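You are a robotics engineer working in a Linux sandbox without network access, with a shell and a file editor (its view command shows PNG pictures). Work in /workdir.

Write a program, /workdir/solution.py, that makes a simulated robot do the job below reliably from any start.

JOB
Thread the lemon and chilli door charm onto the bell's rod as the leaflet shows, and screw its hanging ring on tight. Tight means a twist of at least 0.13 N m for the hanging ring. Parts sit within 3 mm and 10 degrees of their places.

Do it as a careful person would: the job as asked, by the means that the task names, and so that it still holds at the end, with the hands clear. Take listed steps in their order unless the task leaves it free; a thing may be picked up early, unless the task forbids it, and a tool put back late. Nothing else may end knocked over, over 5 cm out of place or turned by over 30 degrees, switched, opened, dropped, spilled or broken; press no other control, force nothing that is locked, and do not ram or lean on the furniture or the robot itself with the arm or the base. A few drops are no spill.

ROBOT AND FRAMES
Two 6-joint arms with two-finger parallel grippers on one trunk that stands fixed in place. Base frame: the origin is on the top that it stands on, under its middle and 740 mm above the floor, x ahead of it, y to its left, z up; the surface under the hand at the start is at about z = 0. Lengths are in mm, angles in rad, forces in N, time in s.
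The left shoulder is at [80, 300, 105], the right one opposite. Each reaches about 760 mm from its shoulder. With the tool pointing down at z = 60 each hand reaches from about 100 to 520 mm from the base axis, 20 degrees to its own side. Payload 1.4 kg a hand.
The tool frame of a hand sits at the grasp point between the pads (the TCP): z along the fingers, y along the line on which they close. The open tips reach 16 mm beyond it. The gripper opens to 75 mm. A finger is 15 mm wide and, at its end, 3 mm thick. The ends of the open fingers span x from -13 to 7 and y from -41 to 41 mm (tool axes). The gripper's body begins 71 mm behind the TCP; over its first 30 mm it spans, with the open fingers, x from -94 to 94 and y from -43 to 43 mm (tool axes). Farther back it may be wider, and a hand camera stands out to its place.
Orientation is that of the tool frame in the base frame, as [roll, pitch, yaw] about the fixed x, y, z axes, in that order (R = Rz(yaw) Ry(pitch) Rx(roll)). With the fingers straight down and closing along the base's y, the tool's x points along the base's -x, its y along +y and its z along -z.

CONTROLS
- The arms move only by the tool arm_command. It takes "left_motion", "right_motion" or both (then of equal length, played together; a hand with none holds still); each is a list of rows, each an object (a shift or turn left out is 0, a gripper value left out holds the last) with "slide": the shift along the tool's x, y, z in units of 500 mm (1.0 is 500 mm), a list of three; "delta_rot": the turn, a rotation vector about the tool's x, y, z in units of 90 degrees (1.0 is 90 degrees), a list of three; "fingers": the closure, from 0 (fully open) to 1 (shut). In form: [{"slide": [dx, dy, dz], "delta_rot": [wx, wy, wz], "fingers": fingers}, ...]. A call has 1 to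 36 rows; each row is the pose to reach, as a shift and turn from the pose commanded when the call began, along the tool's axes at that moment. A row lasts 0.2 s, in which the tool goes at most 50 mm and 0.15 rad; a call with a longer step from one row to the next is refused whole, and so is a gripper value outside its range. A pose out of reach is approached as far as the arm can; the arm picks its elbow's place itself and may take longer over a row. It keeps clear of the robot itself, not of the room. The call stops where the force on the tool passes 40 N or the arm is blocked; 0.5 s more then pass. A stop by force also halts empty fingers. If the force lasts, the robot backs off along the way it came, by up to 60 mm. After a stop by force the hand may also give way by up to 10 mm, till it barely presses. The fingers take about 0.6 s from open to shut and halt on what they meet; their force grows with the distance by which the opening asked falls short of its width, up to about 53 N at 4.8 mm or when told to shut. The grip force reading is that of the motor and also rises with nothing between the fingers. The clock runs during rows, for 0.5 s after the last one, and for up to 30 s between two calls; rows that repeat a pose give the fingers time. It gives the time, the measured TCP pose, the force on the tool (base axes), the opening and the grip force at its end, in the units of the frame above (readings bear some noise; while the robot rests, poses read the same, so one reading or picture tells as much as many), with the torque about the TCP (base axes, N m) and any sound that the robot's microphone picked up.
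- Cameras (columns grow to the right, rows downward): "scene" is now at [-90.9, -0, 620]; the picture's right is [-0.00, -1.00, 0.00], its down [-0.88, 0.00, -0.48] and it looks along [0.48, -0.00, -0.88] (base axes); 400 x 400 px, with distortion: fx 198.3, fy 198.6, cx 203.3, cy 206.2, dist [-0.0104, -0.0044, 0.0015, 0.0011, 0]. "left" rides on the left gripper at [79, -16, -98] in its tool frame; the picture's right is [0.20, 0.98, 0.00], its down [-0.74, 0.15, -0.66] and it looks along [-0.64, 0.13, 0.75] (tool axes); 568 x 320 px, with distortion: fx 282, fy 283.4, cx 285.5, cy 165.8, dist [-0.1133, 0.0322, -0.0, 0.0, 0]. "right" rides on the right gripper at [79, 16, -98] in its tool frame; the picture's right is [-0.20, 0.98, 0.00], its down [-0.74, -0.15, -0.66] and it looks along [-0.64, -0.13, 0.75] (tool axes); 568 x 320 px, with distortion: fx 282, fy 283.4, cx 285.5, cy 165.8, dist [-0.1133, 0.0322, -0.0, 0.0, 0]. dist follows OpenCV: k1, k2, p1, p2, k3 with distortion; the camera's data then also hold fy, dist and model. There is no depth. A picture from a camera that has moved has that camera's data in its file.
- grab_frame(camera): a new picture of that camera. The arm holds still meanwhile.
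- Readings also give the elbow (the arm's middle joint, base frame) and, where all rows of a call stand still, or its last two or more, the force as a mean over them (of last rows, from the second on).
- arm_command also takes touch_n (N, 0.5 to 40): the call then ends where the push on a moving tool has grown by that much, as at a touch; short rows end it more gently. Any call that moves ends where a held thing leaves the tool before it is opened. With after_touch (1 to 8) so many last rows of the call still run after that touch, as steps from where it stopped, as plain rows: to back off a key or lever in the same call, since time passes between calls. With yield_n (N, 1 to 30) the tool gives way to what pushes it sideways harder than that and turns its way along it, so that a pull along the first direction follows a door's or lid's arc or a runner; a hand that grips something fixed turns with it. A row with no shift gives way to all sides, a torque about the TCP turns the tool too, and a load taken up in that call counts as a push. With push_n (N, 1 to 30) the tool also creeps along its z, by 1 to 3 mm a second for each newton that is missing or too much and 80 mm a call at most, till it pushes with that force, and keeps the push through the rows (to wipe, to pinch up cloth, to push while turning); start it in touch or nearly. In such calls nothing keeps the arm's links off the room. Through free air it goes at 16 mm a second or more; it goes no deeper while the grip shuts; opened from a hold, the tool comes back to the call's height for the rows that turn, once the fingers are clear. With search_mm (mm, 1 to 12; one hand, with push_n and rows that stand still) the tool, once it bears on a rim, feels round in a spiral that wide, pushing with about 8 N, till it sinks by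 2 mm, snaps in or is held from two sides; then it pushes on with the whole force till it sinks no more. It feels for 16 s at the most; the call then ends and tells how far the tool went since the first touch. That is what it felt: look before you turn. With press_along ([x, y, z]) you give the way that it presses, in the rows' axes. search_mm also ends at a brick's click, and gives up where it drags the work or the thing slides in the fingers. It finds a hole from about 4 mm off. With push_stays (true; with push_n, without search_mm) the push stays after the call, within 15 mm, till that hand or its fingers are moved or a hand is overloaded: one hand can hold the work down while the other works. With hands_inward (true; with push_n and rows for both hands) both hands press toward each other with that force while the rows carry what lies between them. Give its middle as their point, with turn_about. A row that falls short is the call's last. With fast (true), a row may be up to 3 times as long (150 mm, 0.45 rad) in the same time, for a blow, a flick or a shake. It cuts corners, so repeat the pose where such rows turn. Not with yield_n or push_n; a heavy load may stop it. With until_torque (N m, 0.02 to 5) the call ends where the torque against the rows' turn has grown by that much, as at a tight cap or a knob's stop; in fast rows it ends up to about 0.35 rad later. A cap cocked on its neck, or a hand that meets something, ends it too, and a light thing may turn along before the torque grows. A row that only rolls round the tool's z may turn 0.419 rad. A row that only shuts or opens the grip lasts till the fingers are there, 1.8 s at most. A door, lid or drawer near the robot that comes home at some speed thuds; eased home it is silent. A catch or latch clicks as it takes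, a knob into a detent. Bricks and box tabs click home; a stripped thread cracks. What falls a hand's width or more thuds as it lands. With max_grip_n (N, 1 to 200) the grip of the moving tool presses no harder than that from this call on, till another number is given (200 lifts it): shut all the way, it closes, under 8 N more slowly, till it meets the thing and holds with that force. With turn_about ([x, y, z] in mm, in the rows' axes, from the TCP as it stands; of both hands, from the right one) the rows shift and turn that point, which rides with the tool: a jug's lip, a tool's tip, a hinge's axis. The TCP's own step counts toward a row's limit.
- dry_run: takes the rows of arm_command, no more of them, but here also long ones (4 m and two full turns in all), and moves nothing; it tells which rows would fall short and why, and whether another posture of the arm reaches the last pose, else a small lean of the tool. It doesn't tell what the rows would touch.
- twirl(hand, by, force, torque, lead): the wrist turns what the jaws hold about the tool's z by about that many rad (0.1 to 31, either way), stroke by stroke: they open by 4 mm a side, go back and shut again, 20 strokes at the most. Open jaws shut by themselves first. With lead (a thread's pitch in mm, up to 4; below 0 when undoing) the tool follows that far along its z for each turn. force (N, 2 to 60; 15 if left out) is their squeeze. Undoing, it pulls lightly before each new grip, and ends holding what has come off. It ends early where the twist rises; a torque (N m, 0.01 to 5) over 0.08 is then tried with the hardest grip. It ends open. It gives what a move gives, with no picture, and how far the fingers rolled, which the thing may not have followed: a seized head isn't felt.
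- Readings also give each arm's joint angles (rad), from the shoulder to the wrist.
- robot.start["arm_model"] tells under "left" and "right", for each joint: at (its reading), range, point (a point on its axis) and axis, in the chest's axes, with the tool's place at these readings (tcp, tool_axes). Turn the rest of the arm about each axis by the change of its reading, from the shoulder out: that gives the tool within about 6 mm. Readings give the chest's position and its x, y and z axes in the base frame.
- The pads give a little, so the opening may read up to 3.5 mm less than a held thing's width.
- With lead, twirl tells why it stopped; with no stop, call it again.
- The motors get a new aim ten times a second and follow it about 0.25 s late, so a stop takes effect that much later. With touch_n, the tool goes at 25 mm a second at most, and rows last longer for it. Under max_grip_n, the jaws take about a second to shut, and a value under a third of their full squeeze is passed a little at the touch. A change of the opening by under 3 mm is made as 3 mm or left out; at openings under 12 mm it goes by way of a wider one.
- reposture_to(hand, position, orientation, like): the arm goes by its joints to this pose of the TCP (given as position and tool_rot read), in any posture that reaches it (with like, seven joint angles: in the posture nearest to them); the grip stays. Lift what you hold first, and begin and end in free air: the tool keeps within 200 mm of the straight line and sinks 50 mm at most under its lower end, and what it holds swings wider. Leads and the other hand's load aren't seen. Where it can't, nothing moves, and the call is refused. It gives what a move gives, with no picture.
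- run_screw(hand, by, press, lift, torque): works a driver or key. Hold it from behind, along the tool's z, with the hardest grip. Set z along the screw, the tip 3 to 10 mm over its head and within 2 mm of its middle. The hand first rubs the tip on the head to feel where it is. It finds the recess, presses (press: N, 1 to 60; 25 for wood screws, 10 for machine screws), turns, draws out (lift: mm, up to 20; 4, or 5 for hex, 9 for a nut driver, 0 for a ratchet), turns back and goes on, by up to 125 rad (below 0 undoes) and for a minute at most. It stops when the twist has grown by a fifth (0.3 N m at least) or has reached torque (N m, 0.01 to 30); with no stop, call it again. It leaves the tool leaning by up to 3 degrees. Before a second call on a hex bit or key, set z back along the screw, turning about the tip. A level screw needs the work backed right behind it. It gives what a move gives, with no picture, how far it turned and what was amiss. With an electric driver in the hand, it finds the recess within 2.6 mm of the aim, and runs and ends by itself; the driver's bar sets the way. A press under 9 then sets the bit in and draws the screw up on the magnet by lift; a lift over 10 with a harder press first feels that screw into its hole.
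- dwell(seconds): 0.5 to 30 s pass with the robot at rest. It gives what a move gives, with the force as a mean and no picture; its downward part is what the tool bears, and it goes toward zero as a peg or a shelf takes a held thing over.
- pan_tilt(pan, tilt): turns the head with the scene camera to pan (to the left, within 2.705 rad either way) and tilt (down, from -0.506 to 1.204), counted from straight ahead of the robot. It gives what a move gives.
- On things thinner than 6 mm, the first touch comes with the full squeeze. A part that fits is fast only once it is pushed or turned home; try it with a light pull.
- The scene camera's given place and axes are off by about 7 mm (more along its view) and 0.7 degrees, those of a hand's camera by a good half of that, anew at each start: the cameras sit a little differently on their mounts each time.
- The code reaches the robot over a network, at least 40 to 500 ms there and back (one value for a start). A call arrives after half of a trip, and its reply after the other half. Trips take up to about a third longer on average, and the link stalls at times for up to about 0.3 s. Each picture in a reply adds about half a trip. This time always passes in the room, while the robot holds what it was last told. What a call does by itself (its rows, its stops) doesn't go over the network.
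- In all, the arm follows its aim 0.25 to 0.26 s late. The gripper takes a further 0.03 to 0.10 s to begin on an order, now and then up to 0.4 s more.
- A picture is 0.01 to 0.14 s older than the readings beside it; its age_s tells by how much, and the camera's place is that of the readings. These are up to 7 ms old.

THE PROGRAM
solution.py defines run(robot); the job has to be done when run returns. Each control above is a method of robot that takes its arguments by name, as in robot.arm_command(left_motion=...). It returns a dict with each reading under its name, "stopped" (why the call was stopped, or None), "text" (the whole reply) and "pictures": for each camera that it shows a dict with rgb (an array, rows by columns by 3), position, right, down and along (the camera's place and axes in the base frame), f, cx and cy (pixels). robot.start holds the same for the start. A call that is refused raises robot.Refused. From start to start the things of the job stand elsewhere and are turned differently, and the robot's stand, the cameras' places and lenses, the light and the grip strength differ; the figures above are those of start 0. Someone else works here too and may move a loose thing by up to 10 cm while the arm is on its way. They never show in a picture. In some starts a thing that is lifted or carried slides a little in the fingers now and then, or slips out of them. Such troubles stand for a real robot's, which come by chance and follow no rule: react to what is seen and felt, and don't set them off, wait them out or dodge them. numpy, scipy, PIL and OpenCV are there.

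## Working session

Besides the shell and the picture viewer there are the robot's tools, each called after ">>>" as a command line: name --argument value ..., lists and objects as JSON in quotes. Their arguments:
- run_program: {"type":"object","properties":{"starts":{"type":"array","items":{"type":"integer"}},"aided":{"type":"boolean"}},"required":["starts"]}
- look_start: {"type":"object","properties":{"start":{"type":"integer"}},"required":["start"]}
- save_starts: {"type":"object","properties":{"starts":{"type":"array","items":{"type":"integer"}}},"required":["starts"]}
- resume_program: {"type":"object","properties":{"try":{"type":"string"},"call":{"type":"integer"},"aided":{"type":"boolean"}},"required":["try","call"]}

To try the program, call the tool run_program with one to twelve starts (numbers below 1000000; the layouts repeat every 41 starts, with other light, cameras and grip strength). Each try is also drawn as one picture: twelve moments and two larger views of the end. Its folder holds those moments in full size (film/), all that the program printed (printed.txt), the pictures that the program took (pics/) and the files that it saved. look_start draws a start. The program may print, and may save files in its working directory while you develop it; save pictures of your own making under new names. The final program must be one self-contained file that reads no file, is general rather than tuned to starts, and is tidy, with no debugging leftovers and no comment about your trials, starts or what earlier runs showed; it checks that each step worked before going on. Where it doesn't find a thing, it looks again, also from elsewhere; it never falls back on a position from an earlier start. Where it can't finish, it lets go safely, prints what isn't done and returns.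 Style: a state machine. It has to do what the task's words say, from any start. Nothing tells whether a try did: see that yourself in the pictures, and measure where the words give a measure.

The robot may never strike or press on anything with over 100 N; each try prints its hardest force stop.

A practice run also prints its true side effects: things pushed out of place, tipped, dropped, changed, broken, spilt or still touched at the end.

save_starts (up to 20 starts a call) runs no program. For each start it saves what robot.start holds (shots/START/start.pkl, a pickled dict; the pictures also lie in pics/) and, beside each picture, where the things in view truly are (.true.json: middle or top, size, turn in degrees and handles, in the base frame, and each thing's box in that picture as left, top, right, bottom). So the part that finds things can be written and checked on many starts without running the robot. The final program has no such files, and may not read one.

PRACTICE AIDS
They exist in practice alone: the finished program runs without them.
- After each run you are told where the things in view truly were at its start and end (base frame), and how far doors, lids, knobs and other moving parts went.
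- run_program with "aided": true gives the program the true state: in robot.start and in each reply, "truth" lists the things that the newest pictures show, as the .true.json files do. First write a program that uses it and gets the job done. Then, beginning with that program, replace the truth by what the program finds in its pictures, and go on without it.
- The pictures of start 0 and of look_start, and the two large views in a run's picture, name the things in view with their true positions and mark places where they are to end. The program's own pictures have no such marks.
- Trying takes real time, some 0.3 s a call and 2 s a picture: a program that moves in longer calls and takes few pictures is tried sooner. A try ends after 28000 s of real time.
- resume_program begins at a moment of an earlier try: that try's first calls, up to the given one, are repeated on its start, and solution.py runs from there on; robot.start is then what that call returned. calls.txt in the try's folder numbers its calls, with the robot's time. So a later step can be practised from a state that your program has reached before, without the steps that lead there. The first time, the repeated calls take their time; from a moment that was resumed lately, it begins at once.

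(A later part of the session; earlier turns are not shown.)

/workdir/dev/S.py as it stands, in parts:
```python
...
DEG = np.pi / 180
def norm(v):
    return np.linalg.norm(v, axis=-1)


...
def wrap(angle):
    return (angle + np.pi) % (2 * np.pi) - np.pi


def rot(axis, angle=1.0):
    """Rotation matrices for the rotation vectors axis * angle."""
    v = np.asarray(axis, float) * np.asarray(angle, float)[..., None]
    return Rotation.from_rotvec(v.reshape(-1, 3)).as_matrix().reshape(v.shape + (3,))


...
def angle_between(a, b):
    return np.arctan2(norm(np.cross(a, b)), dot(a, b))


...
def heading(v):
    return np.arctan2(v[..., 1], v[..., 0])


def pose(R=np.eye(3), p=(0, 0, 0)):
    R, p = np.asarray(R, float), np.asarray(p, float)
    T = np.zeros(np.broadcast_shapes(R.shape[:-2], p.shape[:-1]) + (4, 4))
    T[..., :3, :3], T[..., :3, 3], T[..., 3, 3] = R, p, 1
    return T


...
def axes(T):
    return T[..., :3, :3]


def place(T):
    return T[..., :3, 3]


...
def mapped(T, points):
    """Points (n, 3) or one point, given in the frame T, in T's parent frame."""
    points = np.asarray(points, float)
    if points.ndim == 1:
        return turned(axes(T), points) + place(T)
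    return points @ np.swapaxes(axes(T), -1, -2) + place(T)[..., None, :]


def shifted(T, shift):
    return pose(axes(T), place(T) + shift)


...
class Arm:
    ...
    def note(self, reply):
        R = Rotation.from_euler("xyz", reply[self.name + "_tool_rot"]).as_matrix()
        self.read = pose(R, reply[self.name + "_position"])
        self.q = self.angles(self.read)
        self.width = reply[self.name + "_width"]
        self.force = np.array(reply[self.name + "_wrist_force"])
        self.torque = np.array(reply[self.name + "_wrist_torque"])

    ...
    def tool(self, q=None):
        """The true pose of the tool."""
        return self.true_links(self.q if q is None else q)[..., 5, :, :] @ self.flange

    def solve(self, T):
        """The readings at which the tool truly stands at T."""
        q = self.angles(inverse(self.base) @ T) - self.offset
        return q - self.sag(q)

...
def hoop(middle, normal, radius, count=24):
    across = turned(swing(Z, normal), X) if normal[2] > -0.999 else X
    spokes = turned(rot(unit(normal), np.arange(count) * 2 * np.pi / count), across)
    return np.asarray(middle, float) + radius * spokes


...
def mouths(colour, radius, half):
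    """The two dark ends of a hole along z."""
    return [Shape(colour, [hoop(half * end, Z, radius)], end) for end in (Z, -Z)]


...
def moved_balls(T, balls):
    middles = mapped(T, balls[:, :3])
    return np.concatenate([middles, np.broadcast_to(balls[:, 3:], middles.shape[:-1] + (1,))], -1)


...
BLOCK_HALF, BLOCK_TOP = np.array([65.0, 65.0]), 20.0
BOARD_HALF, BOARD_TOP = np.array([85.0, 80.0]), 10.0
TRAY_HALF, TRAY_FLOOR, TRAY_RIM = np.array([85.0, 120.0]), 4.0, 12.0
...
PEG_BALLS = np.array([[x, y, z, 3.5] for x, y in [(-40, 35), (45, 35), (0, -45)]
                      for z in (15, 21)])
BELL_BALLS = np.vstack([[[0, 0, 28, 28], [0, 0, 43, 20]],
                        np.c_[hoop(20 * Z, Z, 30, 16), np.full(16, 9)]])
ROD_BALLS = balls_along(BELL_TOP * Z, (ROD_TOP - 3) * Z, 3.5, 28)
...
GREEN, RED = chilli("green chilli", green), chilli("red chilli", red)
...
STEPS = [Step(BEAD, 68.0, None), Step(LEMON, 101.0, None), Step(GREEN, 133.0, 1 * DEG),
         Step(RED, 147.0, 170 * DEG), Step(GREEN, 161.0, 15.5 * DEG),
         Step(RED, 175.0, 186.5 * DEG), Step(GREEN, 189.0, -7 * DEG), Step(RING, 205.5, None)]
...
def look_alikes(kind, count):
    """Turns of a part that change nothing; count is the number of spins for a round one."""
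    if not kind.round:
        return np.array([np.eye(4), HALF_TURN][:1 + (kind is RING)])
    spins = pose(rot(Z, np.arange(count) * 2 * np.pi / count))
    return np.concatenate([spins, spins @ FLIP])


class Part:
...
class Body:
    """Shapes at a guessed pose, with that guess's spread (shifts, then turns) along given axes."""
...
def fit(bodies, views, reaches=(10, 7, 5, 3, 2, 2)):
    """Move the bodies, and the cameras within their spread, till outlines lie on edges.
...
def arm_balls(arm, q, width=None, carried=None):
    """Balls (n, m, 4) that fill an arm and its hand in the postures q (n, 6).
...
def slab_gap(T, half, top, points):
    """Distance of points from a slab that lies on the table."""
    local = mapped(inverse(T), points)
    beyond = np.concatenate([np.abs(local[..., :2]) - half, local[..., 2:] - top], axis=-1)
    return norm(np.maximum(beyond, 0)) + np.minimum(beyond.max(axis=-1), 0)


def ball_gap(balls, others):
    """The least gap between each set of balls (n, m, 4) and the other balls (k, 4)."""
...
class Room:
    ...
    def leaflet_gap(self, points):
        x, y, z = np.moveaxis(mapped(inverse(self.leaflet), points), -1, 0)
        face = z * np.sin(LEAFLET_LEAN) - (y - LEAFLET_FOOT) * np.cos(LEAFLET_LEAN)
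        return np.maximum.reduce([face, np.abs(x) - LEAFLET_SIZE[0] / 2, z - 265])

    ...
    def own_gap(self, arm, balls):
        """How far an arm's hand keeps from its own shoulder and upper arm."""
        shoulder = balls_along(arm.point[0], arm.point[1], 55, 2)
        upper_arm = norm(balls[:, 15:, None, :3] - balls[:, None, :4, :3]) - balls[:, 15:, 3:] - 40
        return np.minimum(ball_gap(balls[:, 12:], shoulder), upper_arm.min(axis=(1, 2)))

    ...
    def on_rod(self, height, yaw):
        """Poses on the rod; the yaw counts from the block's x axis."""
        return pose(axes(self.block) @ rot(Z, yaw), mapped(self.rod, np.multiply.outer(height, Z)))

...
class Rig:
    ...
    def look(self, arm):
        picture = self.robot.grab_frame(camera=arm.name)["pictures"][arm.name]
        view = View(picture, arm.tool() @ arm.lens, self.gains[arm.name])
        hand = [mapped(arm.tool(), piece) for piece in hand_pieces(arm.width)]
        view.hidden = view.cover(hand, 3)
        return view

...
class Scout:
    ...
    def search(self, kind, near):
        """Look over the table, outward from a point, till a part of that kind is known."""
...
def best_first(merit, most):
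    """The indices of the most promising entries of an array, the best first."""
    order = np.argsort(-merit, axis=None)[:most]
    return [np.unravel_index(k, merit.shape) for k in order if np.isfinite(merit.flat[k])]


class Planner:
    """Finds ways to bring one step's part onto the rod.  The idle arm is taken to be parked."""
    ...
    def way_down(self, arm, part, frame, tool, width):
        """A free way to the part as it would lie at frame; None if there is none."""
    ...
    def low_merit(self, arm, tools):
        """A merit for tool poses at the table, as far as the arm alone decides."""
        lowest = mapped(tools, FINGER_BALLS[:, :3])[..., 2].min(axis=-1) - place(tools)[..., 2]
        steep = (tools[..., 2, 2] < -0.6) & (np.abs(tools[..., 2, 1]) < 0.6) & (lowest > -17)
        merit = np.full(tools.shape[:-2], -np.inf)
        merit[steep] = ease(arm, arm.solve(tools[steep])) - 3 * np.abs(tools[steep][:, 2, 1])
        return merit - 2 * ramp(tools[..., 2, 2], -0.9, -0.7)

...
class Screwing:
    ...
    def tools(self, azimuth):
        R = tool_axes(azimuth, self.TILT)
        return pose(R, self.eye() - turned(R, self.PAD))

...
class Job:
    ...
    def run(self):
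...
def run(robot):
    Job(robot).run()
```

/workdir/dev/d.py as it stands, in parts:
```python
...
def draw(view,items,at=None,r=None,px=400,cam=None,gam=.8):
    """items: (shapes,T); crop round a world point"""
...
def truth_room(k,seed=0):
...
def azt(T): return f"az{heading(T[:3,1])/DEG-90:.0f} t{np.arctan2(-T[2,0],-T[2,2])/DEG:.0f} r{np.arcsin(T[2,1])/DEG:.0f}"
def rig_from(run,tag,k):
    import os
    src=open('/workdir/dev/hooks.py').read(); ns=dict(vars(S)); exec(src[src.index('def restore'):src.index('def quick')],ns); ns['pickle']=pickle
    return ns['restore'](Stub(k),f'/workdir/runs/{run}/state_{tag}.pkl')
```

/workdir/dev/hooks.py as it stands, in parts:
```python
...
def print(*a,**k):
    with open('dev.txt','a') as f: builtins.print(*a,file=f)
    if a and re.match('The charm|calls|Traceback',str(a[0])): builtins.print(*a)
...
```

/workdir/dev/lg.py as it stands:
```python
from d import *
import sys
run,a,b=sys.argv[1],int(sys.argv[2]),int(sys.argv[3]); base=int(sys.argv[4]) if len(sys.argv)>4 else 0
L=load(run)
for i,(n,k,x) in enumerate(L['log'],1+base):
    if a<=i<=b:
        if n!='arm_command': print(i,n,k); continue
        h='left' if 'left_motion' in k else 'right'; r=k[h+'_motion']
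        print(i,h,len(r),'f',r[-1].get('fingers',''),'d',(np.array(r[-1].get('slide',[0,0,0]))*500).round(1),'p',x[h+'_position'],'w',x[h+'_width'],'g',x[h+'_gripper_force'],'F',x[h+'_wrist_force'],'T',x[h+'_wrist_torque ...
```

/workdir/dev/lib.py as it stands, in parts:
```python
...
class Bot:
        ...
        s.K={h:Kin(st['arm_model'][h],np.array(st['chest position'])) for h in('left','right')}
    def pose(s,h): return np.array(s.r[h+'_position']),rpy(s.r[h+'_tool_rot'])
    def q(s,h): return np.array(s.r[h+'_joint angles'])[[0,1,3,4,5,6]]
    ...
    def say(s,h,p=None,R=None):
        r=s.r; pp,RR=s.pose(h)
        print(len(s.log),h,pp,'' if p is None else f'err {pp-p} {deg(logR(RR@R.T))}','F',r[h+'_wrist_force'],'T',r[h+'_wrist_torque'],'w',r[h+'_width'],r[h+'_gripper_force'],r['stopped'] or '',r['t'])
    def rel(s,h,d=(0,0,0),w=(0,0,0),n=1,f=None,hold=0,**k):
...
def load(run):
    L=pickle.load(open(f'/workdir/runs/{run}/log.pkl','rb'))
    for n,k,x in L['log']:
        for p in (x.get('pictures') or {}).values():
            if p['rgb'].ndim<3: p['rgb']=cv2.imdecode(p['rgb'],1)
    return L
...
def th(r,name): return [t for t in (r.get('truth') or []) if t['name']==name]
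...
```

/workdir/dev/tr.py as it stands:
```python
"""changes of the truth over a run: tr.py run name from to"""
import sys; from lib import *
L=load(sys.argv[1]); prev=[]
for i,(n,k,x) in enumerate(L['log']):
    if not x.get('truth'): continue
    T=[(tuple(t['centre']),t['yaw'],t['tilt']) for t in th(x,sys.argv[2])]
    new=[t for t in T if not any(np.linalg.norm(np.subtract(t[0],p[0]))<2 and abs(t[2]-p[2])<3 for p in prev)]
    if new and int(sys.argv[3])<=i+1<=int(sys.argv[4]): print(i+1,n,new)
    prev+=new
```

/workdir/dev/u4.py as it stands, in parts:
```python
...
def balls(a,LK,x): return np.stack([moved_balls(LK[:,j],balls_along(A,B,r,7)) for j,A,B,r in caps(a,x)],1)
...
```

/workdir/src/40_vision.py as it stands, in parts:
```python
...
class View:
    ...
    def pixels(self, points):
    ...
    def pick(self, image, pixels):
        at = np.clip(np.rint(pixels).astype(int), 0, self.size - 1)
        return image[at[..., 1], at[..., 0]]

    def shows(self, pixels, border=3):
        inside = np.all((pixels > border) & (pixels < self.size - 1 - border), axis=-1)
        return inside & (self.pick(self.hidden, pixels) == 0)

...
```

```bash
cd /workdir/dev; cat > why.py <<'E'
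from d import *
import collections
def culprit(room,arm,T,width,part,carried=None):
    q=arm.solve(T); balls=arm_balls(arm,q,width,carried); tips=mapped(arm.tool(q),12*Z)[:,None]
    balls[...,3]+=np.clip(0.06*(norm(balls[...,:3]-tips)-width/2),.4,10); p=balls[...,:3]; r=balls[...,3]; x,y,z=np.moveaxis(p,-1,0); G={}
    G['floor']=z; G['trunk']=np.hypot(x+15,y)-50; G['leaf']=room.leaflet_gap(p)-6; G['wall']=610-x; G['block']=slab_gap(room.block,BLOCK_HALF,BLOCK_TOP,p); G['board']=slab_gap(room.board,BOARD_HALF,BOARD_TOP,p)
    G['tray']=slab_gap(room.tray,TRAY_HALF,TRAY_FLOOR,p); G['rim']=np.maximum(slab_gap(room.tray,TRAY_HALF,TRAY_RIM,p),-slab_gap(room.tray,TRAY_HALF-8,999,p))
    G['foot']=np.minimum.reduce([slab_gap(pose(p=a.point[0]*[1,1,0]),np.array(h),t,p) for a in room.arms for h,t in(([38,102],22),([42,48],70))])
    G={k:(v-r).min() for k,v in G.items()}; G['own']=room.own_gap(arm,balls).min()
    G['rod']=ball_gap(balls,np.vstack([moved_balls(room.rod,ROD_BALLS),moved_balls(room.block,BELL_BALLS)]+[t.balls() for t in room.threaded])).min()
    G['peg']=ball_gap(balls,moved_balls(room.board,PEG_BALLS)).min()
    o=[t.balls() for t in room.loose if t is not part]
    if o: G['loose']=ball_gap(balls,np.vstack(o)).min()
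    return {k:round(float(v),1) for k,v in G.items() if v<=0}
def why(P,part,most=8):
    room=P.room; T=part.pose
    if P.kind.round: T=pose(rot(Z,heading(T[:3,2])+np.pi/2)@rot(X,angle_between(Z,T[:3,2])),place(T))
    frames=T@look_alikes(P.kind,24); tools=frames[:,None]@P.grips.tool; out=[]
    for arm in room.arms:
        m=P.low_merit(arm,tools)
        for f,g in best_first(m,150):
            w=P.grips.width[g]; ok=P.way_down(arm,part,frames[f],tools[f,g],w); c=culprit(room,arm,shifted(tools[f,g],4*Z)[None],w+9,part)
            out.append((1 if ok else min([0,*c.values()]),arm.name,azt(tools[f,g]),w,'OK' if ok else c))
    out.sort(key=lambda o:-o[0]); print(len(out),'candidates',sum(o[-1]=='OK' for o in out),'ok')
    for nm in('left','right'):
        for o in [o for o in out if o[1]==nm][:most//2]: print('   ',*o[1:])
if __name__=='__main__':
  for k,at,s in((35,[120,-203],4),(35,[181,-244],4),(34,[194,-242],6),(14,[488,296],1),(0,[338,200],7)):
    rig=truth_room(k); room=rig.room; p=min(room.loose,key=lambda p:norm(place(p.pose)[:2]-at)); print(k,at,end=' ')
    room.threaded=[Part(t.kind,room.on_rod(t.seat,t.yaw or 0)) for t in STEPS[:s]]
    why(Planner(room,STEPS[s]),p)
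E
python why.py
```

```text
35 [120, -203] 29 candidates 0 ok
    left az-72 t35 r0 16.6 {'foot': -1.5}
    left az-72 t30 r0 16.6 {'foot': -1.6}
    left az-72 t40 r0 16.6 {'trunk': -1.7, 'foot': -1.7}
    left az-72 t25 r0 16.6 {'foot': -2.0}
    right az-252 t-25 r0 16.6 {'foot': -1.4}
    right az-252 t-20 r0 16.6 {'foot': -1.8, 'own': -1.5}
    right az-252 t-15 r0 16.6 {'foot': -2.0, 'own': -9.7}
    right az-252 t25 r0 16.6 {'foot': -0.5, 'own': -16.0}
35 [181, -244] 28 candidates 0 ok
    left az-82 t25 r0 16.6 {'rim': -1.6}
    left az-82 t30 r0 16.6 {'rim': -2.0}
    left az-82 t35 r0 16.6 {'rim': -2.3}
    left az-82 t40 r0 16.6 {'rim': -2.7}
    right az-262 t20 r0 16.6 {'rim': -1.6}
    right az-262 t35 r0 16.6 {'rim': -1.6}
    right az-262 t40 r0 16.6 {'rim': -1.6, 'own': -0.6}
    right az-82 t-25 r0 16.6 {'rim': -1.7, 'own': -0.5}
34 [194, -242] 29 candidates 0 ok
    left az-73 t25 r0 16.6 {'tray': -1.3, 'rim': -5.9}
    left az-73 t30 r0 16.6 {'tray': -1.5, 'rim': -5.9}
    left az-73 t35 r0 16.6 {'tray': -1.7, 'rim': -6.0}
    left az-73 t40 r0 16.6 {'tray': -1.9, 'rim': -6.0}
    right az-253 t10 r0 16.6 {'tray': -0.3, 'rim': -5.4}
    right az-73 t-10 r0 16.6 {'tray': -0.3, 'rim': -5.4}
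    right az-253 t5 r0 16.6 {'rim': -5.5}
    right az-253 t15 r0 16.6 {'tray': -0.7, 'rim': -5.5}
14 [488, 296] 59 candidates 0 ok
    left az12 t13 r-29 45.0 {'floor': -0.3, 'leaf': -8.2}
    left az12 t-2 r-29 45.0 {'leaf': -8.3}
    left az12 t38 r-29 45.0 {'floor': -1.4, 'leaf': -8.4}
    left az12 t3 r-29 45.0 {'leaf': -8.5}
0 [338, 200] 162 candidates 0 ok
    left az89 t0 r12 29.271171937758098 {'board': -0.0}
    left az89 t-5 r20 14.9 {}
    left az89 t0 r20 14.9 {}
    left az89 t5 r20 14.9 {}
    right az89 t40 r20 14.9 {'floor': -1.0, 'board': -1.8}
    right az89 t45 r20 14.9 {'floor': -1.1, 'board': -1.9}
    right az89 t50 r20 14.9 {'floor': -1.1, 'block': -3.2, 'board': -1.9}
    right az89 t35 r-0 14.9 {'board': -3.6}
```

```bash
cd /workdir/dev; python tr.py 032_start130 'resin chilli' 303 330; python tr.py 032_start146 'resin chilli' 0 900 | awk 'NR<14 || $0 ~ /, ([2-9][0-9]|1[0-9][0-9])\)/' | cut -c1-220 | head -30; grep -n -B3 -A3 '#136' ../runs/032_start146/printed.txt | cut -c1-150 | head -20; grep -h -c "left the tool\|slipped" ../runs/032_*/printed.txt; grep -h "HEARD" ../runs/032_*/printed.txt | head
```

```text
310 arm_command [((339.0, -80.0, 72.0), -87.0, 46)]
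312 arm_command [((338.0, -240.0, 97.0), -169.0, 46)]
313 arm_command [((341.0, -240.0, 23.0), -169.0, 46)]
314 arm_command [((339.0, -211.0, 7.0), -157.0, 180)]
1 grab_frame [((173.0, -44.0, 7.0), 104.0, 0), ((371.0, -59.0, 11.0), -95.0, 0), ((281.0, -61.0, 11.0), 86.0, 0), ((328.0, -59.0, 11.0), -86.0, 0), ((410.0, -61.0, 11.0), 94.0, 0)]
120 arm_command [((410.0, -61.0, 71.0), 95.0, 1)]
122 arm_command [((418.0, -239.0, 72.0), 119.0, 2)]
124 arm_command [((420.0, -239.0, 14.0), 119.0, 2)]
125 arm_command [((417.0, -239.0, 11.0), 119.0, 2)]
126 arm_command [((411.0, -242.0, 8.0), 123.0, 57)]
127 arm_command [((410.0, -243.0, 8.0), 123.0, 68)]
200 arm_command [((283.0, -61.0, 11.0), 85.0, 0)]
201 arm_command [((281.0, -62.0, 69.0), 85.0, 1)]
203 arm_command [((294.0, -186.0, 112.0), -32.0, 11)]
204 arm_command [((264.0, -242.0, 72.0), -91.0, 0)]
206 arm_command [((265.0, -243.0, 11.0), -91.0, 0)]
207 arm_command [((264.0, -242.0, 7.0), -92.0, 0)]
18-  378 #121 pick [19s cpu 0] w 16.1 green [407. -61.  69.] err [-2.5  0.3 -2.7] tilt 2/1 yaw 1
19-  378 #121 line_up [0s cpu 0] 
20-  396 #127 lay_down [18s cpu 0] 
21:  424 #136 find FAILED 
22-FIND: the green chilli could not be measured
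23:  424 #136 recover [0s cpu 0] 
24-  468 #148 find FAILED 
25-FIND: the green chilli could not be measured
26-  468 #148 recover [0s cpu 0] 
0
0
0
0
0
0
0
0
0
0
0
0
```

```bash
cd /workdir/dev; python lg.py 032_start146 118 127; python lg.py 032_start146 204 208; python - <<'E'
from lib import *
import glob
# all chilli releases over the table: truth before and after
for d in sorted(glob.glob('/workdir/runs/032_start*')):
    L=load(d.split('/')[-1])['log']; o=[]
    for i,(n,k,x) in enumerate(L):
        if n!='arm_command' or i==0: continue
        h='left' if 'left_motion' in k else 'right'; r=k[h+'_motion']; y=L[i-1][2]
        if len(r)==1 and r[0].get('fingers',1)<.9 and h+'_width' in y and 15<y[h+'_width']<19 and y[h+'_position'][2]<40 and y[h+'_gripper_force']>5:
            p=np.array(y[h+'_position']); f=lambda x:min(th(x,'resin chilli'),key=lambda t:np.linalg.norm(p-t['centre']))
            a,b=f(y),f(x); o.append(f"z{a['centre'][2]:.0f}t{a['tilt']}>{b['tilt']} d{np.linalg.norm(np.subtract(a['centre'],b['centre'])[:2]):.0f}")
    print(d[-3:],*o,sep=' | ')
E
```

```text
118 right 18 f  d [-3.1 -2.8 61.5] p [411.7, -68.7, 24.4] w 32.5 g 0.2 F [1.0, 1.0, 0.7] T [0.01, 0.03, -0.03]  
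119 right 1 f 1.0 d [0 0 0] p [411.1, -68.5, 25.8] w 16.1 g 23.0 F [8.2, 5.9, 1.4] T [0.01, 0.11, 0.07]  
120 right 8 f  d [  1.3   0.9 -62. ] p [410.2, -69.9, 85.4] w 16.1 g 22.4 F [-6.1, -5.7, -3.6] T [0.07, -0.04, -0.03]  
121 grab_frame {'camera': 'right'}
122 right 20 f  d [178.6  -2.3   6. ] p [420.9, -247.9, 83.3] w 16.1 g 22.9 F [-0.4, -0.2, -0.9] T [-0.03, -0.04, -0.01]  
123 grab_frame {'camera': 'right'}
124 right 18 f  d [-0.1 -1.4 60.1] p [422.2, -246.2, 25.1] w 16.1 g 22.7 F [-0.3, -0.1, 1.1] T [-0.01, 0.0, 0.01]  
125 right 11 f  d [-0.9  1.4  1.9] p [419.4, -246.3, 21.9] w 16.1 g 23.1 F [1.4, 0.7, 0.2] T [-0.03, -0.02, 0.03]  
126 right 1 f 0.5653333333333332 d [0 0 0] p [418.9, -245.9, 21.9] w 32.2 g 0.0 F [0.3, -1.0, -1.5] T [-0.01, -0.01, -0.01]  
127 right 9 f  d [  0.6   0.  -62.2] p [421.1, -246.6, 80.6] w 32.2 g 0.1 F [-0.7, -0.4, -1.8] T [0.05, 0.0, 0.0]  
204 right 21 f  d [ -2.3 -64.2  31.8] p [265.2, -243.5, 82.3] w 16.1 g 21.1 F [-0.5, -0.5, -0.1] T [0.02, 0.0, -0.05]  
205 grab_frame {'camera': 'right'}
206 right 18 f  d [ 0.6  2.1 61.7] p [265.7, -243.9, 20.3] w 16.1 g 21.0 F [-4.0, 0.6, -1.3] T [0.04, -0.01, -0.02]  
207 right 1 f 0.5653333333333332 d [0 0 0] p [266.1, -244.1, 20.8] w 33.0 g 0.1 F [-0.9, 0.5, -0.6] T [-0.02, -0.03, 0.02]  
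208 right 8 f  d [ -0.6  -1.6 -61.6] p [264.8, -244.1, 79.5] w 33.0 g 0.1 F [-0.5, -1.1, -0.7] T [0.03, -0.06, 0.01]  
123 | z13t1>0 d1 | z11t1>0 d1 | z10t4>0 d0
125 | z10t2>0 d2 | z7t1>0 d0 | z8t1>0 d1 | z10t3>0 d1 | z8t0>0 d0 | z10t1>0 d1
126 | z7t1>0 d1 | z7t2>0 d0 | z8t1>0 d1 | z8t1>0 d1 | z8t1>0 d1
129 | z11t3>0 d1 | z11t0>43 d6 | z9t1>0 d2 | z9t5>0 d2 | z8t3>0 d2 | z9t2>0 d1
130 | z10t2>0 d1 | z9t2>0 d1 | z11t3>0 d5 | z7t0>0 d0 | z9t1>0 d1 | z23t46>180 d29
132 | z10t1>0 d4 | z7t1>0 d0 | z8t3>0 d1 | z7t3>0 d0
137
143 | z11t1>0 d1 | z8t2>0 d1 | z7t3>0 d0 | z12t2>0 d2
146 | z11t2>57 d7 | z11t0>0 d1 | z10t3>0 d4 | z11t1>0 d0 | z11t1>0 d1 | z12t6>0 d1 | z11t3>0 d1 | z11t6>0 d4 | z8t3>0 d1 | z7t2>0 d1
151 | z11t1>0 d3 | z20t15>0 d7 | z10t1>0 d2 | z11t5>0 d6 | z10t3>0 d4 | z10t2>0 d1 | z11t4>0 d1
157 | z10t4>0 d3 | z9t1>0 d3 | z11t2>0 d1 | z11t6>0 d5
158
```

```bash
cd /workdir/dev; cat ../src/40_vision.py | sed -n 118,220p; cat > views.py <<'E'
from d import *
import re,os
def finds(run,kindname):
    """(rig, views, truth list) for each FIND of a kind in a run"""
    k=int(run.split('start')[1]); d=f'/workdir/runs/{run}'; tags=sorted(int(re.findall(r'state_(\d+)',f)[0]) for f in glob.glob(d+'/state_*'))
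    rig=rig_from(run,tags[0],k%41); L=load(run); Ls=open(d+('/dev.txt' if os.path.exists(d+'/dev.txt') else '/printed.txt')).read().splitlines(); prev=0
    for j,l in enumerate(Ls):
        m=re.match(r' *\d+ #(\d+) (\w+)',l)
        if not m: continue
        n=int(m.group(1))
        if m.group(2)=='find' and re.search(kindname,l+(Ls[j+1] if 'FAILED' in l else '')):
            V=[view_at(rig,L,i) for i in range(prev+1,n+1) if L['log'][i-1][0]=='grab_frame']
            yield rig,n,l,V,L['log'][n-1][2].get('truth')
        prev=n
def view_at(rig,L,i):
    n,k,x=L['log'][i-1]; r=[y for _,_,y in L['log'][:i] if 'left_position' in y][-1]
    for a in rig.arms: a.note(r)
    rig.robot=type('R',(),{'grab_frame':lambda s,camera:x})(); return rig.look(rig.arms[k['camera']=='right'])
E
cat > u8.py <<'E'
from views import *
out=[]; ims=[]
for run in('032_start146','032_start130','032_start129','032_start151'):
    for rig,n,l,V,T in finds(run,'green|red c'):
        if len(V)<2 or not T: continue
        V=V[-2:]
        for t in th({'truth':T},'resin chilli'):
            c=np.array(t['centre'])
            if c[2]<30 and all(v.shows(v.pixels(c+hoop(0*Z,Z,45,8))).all() and norm(place(v.pose)-c)<260 for v in V):
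                if any(o[0]==run and norm(o[2]-c)<2 and abs(o[1]-n)>60*(t['tilt']>20) for o in out): continue
                kind=max((GREEN,RED),key=lambda k:k.shapes[0].colour(V[0].pick(V[0].image,V[0].pixels(c+hoop(0*Z,Z,6,12)))).sum())
                out.append((run,n,c,t,kind.name,V))
pickle.dump(out,open('chv.pkl','wb')); print(len(out),[o[3]['tilt'] for o in out])
sel={}
for o in out: sel.setdefault((o[3]['tilt'],o[4]),o)
ims=[draw(v,[],o[2],60,230) for o in list(sel.values())[:9] for v in o[5]]; print(list(sel)[:9]); ims+=[ims[0]*0]*(-len(ims)%6)
cv2.imwrite('v.png',np.vstack([np.hstack(ims[i:i+6]) for i in range(0,len(ims),6)])[...,::-1])
E
python u8.py
```

```text
    def edges(self, pixels, normals, colour, reach):
        """For each outline pixel, the way along its normal to where the colour ends, and how
        clear that edge is (0 to 1)."""
        steps = np.arange(-reach - 2.5, reach + 2.6, 0.5)
        line = pixels[:, None] + normals[:, None] * steps[:, None]
        seen = cv2.remap(self.image, line.astype(np.float32), None, cv2.INTER_LINEAR,
                         borderMode=cv2.BORDER_REPLICATE)
        like, change = colour(seen), norm(seen[:, 6:-2] - seen[:, 2:-6])
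        before, here, after = change[:, :-2], change[:, 1:-1], change[:, 2:]
        contrast = here / (norm(seen[:, 5:-5]) + 0.3)
        clear = ramp(contrast, 0.03, 0.16) * ((here >= before) & (here > after))
        clear *= np.maximum(like[:, :-10], like[:, 2:-8]) * self.shows(line[:, 5:-5], 1)
        clear *= 1 - 0.7 * like[:, 10:]
        best = np.argmax(clear * (1 + contrast) / (1 + (steps[5:-5] / reach) ** 2), axis=1)
        at = np.arange(len(pixels)), best
        bend = np.minimum(before[at] - 2 * here[at] + after[at], -1e-6)
        between = np.clip((before[at] - after[at]) / (2 * bend), -1, 1)
        return steps[5:-5][best] + 0.5 * between, clear[at]

    def pull(self, points, normals):
        """How far each point's pixel goes along its normal for a mm along x, y and z."""
        moves = self.pixels(points[:, None] + 0.01 * np.eye(3)) - self.pixels(points)[:, None]
        return dot(moves, normals[:, None]) / 0.01


def grown(mask, margin):
    kernel = cv2.getStructuringElement(cv2.MORPH_ELLIPSE, (2 * abs(margin) + 1,) * 2)
    return cv2.dilate(mask, kernel) if margin >= 0 else cv2.erode(mask, kernel)


# ------------------------------------------------------------------------------ outline fit

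class Body:
    """Shapes at a guessed pose, with that guess's spread (shifts, then turns) along given axes."""

    def __init__(self, shapes, guess, spread, along=np.eye(3)):
        self.shapes, self.guess, self.pose = shapes, guess, guess
        spread = np.repeat(spread, 3) if len(spread) == 2 else np.array(spread, float)
        frame = block_diag(along, along)
        self.prior = frame / spread ** 2 @ frame.T
        self.support = 0.0            # share of the visible outline that lies on edges
        self.closeness = 0.0          # the same, counting only the nearest misses
        self.matched = 0              # outline points that lie on edges, in each view
        self.information = None       # what the edges alone tell about the pose


def fit(bodies, views, reaches=(10, 7, 5, 3, 2, 2)):
    """Move the bodies, and the cameras within their spread, till outlines lie on edges.

    Earlier bodies hide later ones.  Each has one more unknown: by how many pixels blur swells
    its outline.  The cameras' fitted poses are returned; the views keep theirs.
    """
    cameras, first = [view.pose for view in views], 7 * len(bodies)
    masks = [view.hidden for view in views]
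    swell = np.zeros(len(bodies))
    prior = block_diag(*[block_diag(body.prior, 0.25 ** -2) for body in bodies],
                       *[np.diag(view.spread ** -2.0) for view in views])
    for reach in reaches:
        away = np.concatenate(
            [np.r_[step_between(b.guess, b.pose), s] for b, s in zip(bodies, swell)]
            + [step_between(camera, view.pose) for camera, view in zip(cameras, views)])
        blocks = []
        for i, body in enumerate(bodies):
            body.matched, close, total = np.zeros(len(views)), 0, 1
            for (k, view), shape in itertools.product(enumerate(views), body.shapes):
                points, pixels, normals = view.outline(shape, body.pose)
                if len(points) == 0:
                    continue
                miss, clear = view.edges(pixels, normals, shape.colour, reach)
                miss, pull = miss - swell[i], view.pull(points, normals)
                rows = np.zeros((len(points), len(prior)))
                rows[:, 7 * i:7 * i + 7] = np.c_[
                    pull, np.cross(points - place(body.pose), pull), np.ones(len(points))]
                rows[:, first + 6 * k:first + 6 * k + 6] = -np.c_[
                    pull, np.cross(points - place(view.pose), pull)]
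                blocks.append((rows, miss, clear))
                body.matched[k] += np.sum(ramp(clear, 0.1, 0.4) * ramp(np.abs(miss), 1.6, 0.8))
                close += np.sum(ramp(clear, 0.1, 0.4) / (1 + (miss / 0.5) ** 2))
                total += len(points)
            body.support, body.closeness = body.matched.sum() / total, close / total
            if body is not bodies[-1]:
                for view in views:
                    view.hidden = view.hidden | view.silhouette(body.shapes, body.pose, 2)
        for view, mask in zip(views, masks):
            view.hidden = mask
        if not blocks:
            break
        rows, miss, clear = (np.concatenate(column) for column in zip(*blocks))
        step = np.zeros(len(prior))
        for width in (0.7 * reach, 0.45 * reach, 0.3 * reach):
            weight = clear / (1 + ((miss - rows @ step) / width) ** 2) ** 2 / max(1, width) ** 2
            normal = (rows.T * weight) @ rows
            step = np.linalg.solve(normal + prior, rows.T @ (weight * miss) - prior @ away)
        swell += step[6:first:7]
        for i, body in enumerate(bodies):
            own = slice(7 * i, 7 * i + 6)
            body.pose, body.information = nudged(body.pose, step[own]), normal[own, own]
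        for view, own in zip(views, step[first:].reshape(-1, 6)):
            view.pose = nudged(view.pose, own)
    fitted = [view.pose for view in views]
    for view, camera in zip(views, cameras):
        view.pose = camera
    return fitted
19 [68, 68, 68, 0, 0, 0, 180, 180, 180, 180, 0, 0, 0, 0, 0, 0, 0, 0, 0]
[(68, 'green chilli'), (0, 'red chilli'), (180, 'red chilli'), (0, 'green chilli')]
```

View /workdir/dev/v.png

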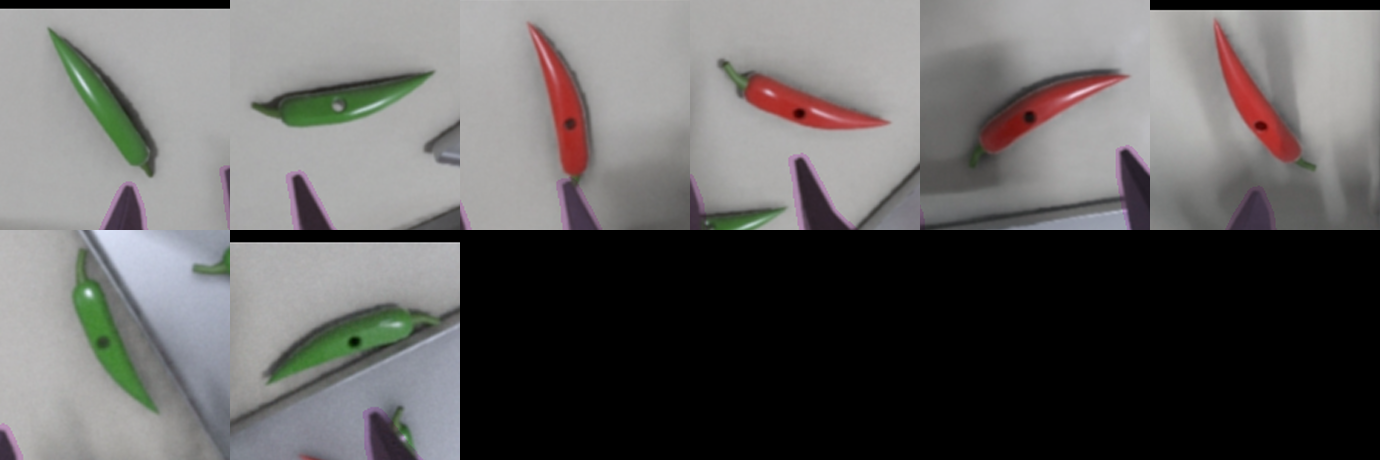

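```bash
cd /workdir/dev; cat > u9.py <<'E'
from views import *
out=pickle.load(open('chv.pkl','rb'))
for run,n,c,t,kn,V in out:
    kind=GREEN if 'green' in kn else RED; col=kind.shapes[0].colour; s=f"{run[-3:]} {kn[0]} {t['tilt']:3d}"
    for M in ([],mouths(lambda rgb:np.maximum(1-col(rgb),0.5),3.4,7)):
        B=[]
        for r in (0,45,90,135,180):
            T=pose(rot(Z,(t['yaw']+2)*DEG)@rot(X,r*DEG),c)@pose(p=[-3.6,-2,0])
            b=Body(kind.shapes+M,T,(4,4,4,15*DEG,6*DEG,6*DEG),axes(T)); fit([b],V,(6,5,3,2,2)); B.append(b)
        R=lambda b:np.arctan2(b.pose[2,1],b.pose[2,2])/DEG
        B.sort(key=lambda b:-b.support-b.closeness); o=[b for b in B if abs(wrap((R(b)-R(B[0]))*DEG))>.4]
        s+=f' | {R(B[0]):4.0f} p{np.arcsin(B[0].pose[2,0])/DEG:3.0f} {B[0].support:.2f} {B[0].support+B[0].closeness:.2f}, {R(o[0]):4.0f} {o[0].support+o[0].closeness:.2f}'
    print(s)
E
python u9.py
```

```text
146 g  68 |  110 p  5 0.65 1.14,  -16 0.90 |  109 p  5 0.65 1.14,  -39 0.93
146 g  68 |  -54 p -1 0.74 1.27,  129 1.06 |  -39 p -1 0.65 1.07,  129 1.05
146 g  68 |   88 p  1 0.46 0.76, -163 0.75 |   87 p  1 0.46 0.75, -178 0.72
146 r   0 |   -2 p -1 0.88 1.54,   78 0.86 |   -4 p -1 0.84 1.44,   78 0.87
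146 r   0 |    2 p  1 0.92 1.67,   73 1.03 |    2 p  1 0.90 1.62,   72 0.96
146 r   0 |   -3 p  1 0.87 1.49,   38 1.04 |   -1 p  1 0.84 1.44,   39 0.97
130 r 180 |  174 p  1 0.85 1.46,  137 1.05 | -176 p  1 0.84 1.43,  136 1.03
130 r 180 |  174 p  1 0.89 1.46,  136 1.23 |  173 p  1 0.85 1.39,  135 1.18
130 r 180 | -175 p -1 0.82 1.37,  132 1.11 | -176 p -2 0.78 1.33,  132 1.06
130 r 180 |  176 p  1 0.92 1.55,  137 1.24 |  178 p  1 0.88 1.47,  134 1.18
129 g   0 |    3 p -1 0.81 1.41,   52 1.04 |    2 p -1 0.80 1.37,   51 1.05
129 r   0 |    1 p -0 0.89 1.54,   46 1.18 |    1 p -0 0.86 1.48,   37 1.17
129 g   0 |    5 p -1 0.87 1.56,  124 0.66 |    0 p -1 0.86 1.52,   30 1.27
129 g   0 |    1 p  0 0.87 1.52,   64 1.15 |    1 p  0 0.84 1.46,   63 1.12
151 r   0 |   -1 p -1 0.78 1.41,   28 1.26 |   -1 p -1 0.77 1.37,   29 1.18
151 r   0 |   -5 p  0 0.79 1.43,   31 1.14 |   -6 p  0 0.77 1.39,   32 1.09
151 r   0 |   26 p -1 0.84 1.47,    3 1.46 |    3 p -0 0.83 1.44,   27 1.38
151 g   0 |    6 p  1 0.86 1.48,   36 1.35 |    5 p  1 0.84 1.44,   29 1.33
151 r   0 |   -0 p  1 0.89 1.53,   48 1.19 |   -2 p  1 0.86 1.48,   48 1.13
```

```bash
cd /workdir/dev; sed -i 's/(0,45,90,135,180)/(0,55,120,180,-60,-120)/; s/in out:/in out[:3]+out[6:7]:/' u9.py; python u9.py; cat > u10.py <<'E'
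from views import *
for run,nn in(('032_start130',303),('032_start129',0)):
  for rig,n,l,V,T in finds(run,'green|red c'):
    if '/4' not in l or re.search(r'/4 ',l): continue
    print(l[:120]); t=[t for t in th({'truth':T},'resin chilli') if t['tilt']>20][0]; c=np.array(t['centre']); kind=GREEN if 'green' in l else RED; V=[v for v in V if v.shows(v.pixels(c))][-2:]
    for r in (0,55,120,180,-60,-120):
        T=pose(rot(Z,(t['yaw']+2)*DEG)@rot(X,r*DEG),c)@pose(p=[-3.6,-2,0]); col=kind.shapes[0].colour
        b=Body(kind.shapes+mouths(lambda rgb:np.maximum(1-col(rgb),0.5),3.4,7),T,(4,4,4,15*DEG,6*DEG,6*DEG),axes(T)); fit([b],V,(6,5,3,2,2)); print(f'{np.arctan2(b.pose[2,1],b.pose[2,2])/DEG:.0f} {b.support+b.closeness:.2f}',end=' | ')
    print()
E
python u10.py; python tr.py 032_start129 'resin chilli' 170 215 | cut -c1-100
```

```text
146 g  68 |  -65 p -0 0.85 1.51,  109 1.13 |  -65 p  0 0.84 1.48,  109 1.12
146 g  68 |  -67 p -0 0.82 1.45,  127 1.04 |  -67 p  0 0.82 1.46,  -39 1.07
146 g  68 |   33 p  2 0.63 1.06,  103 0.78 |   32 p  2 0.61 1.03, -133 0.78
130 r 180 |  179 p  1 0.86 1.45, -138 1.31 | -176 p  1 0.84 1.43, -138 1.25
  819 #303 find [17s cpu 7] red c [334. -86.  12.] err [-1.9 -1.  -0.1] tilt 4/45 yaw 1 0.71 right az94 t-7 r3 w17+16
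-42 1.52 | 47 1.14 | 74 1.13 | 151 0.55 | -43 1.57 | -54 1.27 | 
170 arm_command [((385.0, -282.0, 69.0), -76.0, 1)]
172 arm_command [((384.0, -282.0, 11.0), -76.0, 0)]
173 arm_command [((386.0, -282.0, 11.0), -76.0, 0)]
174 arm_command [((392.0, -282.0, 8.0), -78.0, 43)]
175 arm_command [((382.0, -284.0, 7.0), -78.0, 0)]
185 arm_command [((383.0, -284.0, 7.0), -79.0, 3)]
186 arm_command [((383.0, -280.0, 67.0), -79.0, 4)]
188 arm_command [((383.0, -276.0, 69.0), -77.0, 1)]
191 arm_command [((384.0, -281.0, 9.0), -76.0, 1)]
192 arm_command [((386.0, -281.0, 7.0), -77.0, 0)]
204 arm_command [((378.0, -257.0, 67.0), -76.0, 0)]
206 arm_command [((365.0, -8.0, 174.0), 29.0, 11)]
207 arm_command [((310.0, 91.0, 221.0), 78.0, 1)]
213 arm_command [((285.0, 92.0, 222.0), 79.0, 1)]
```

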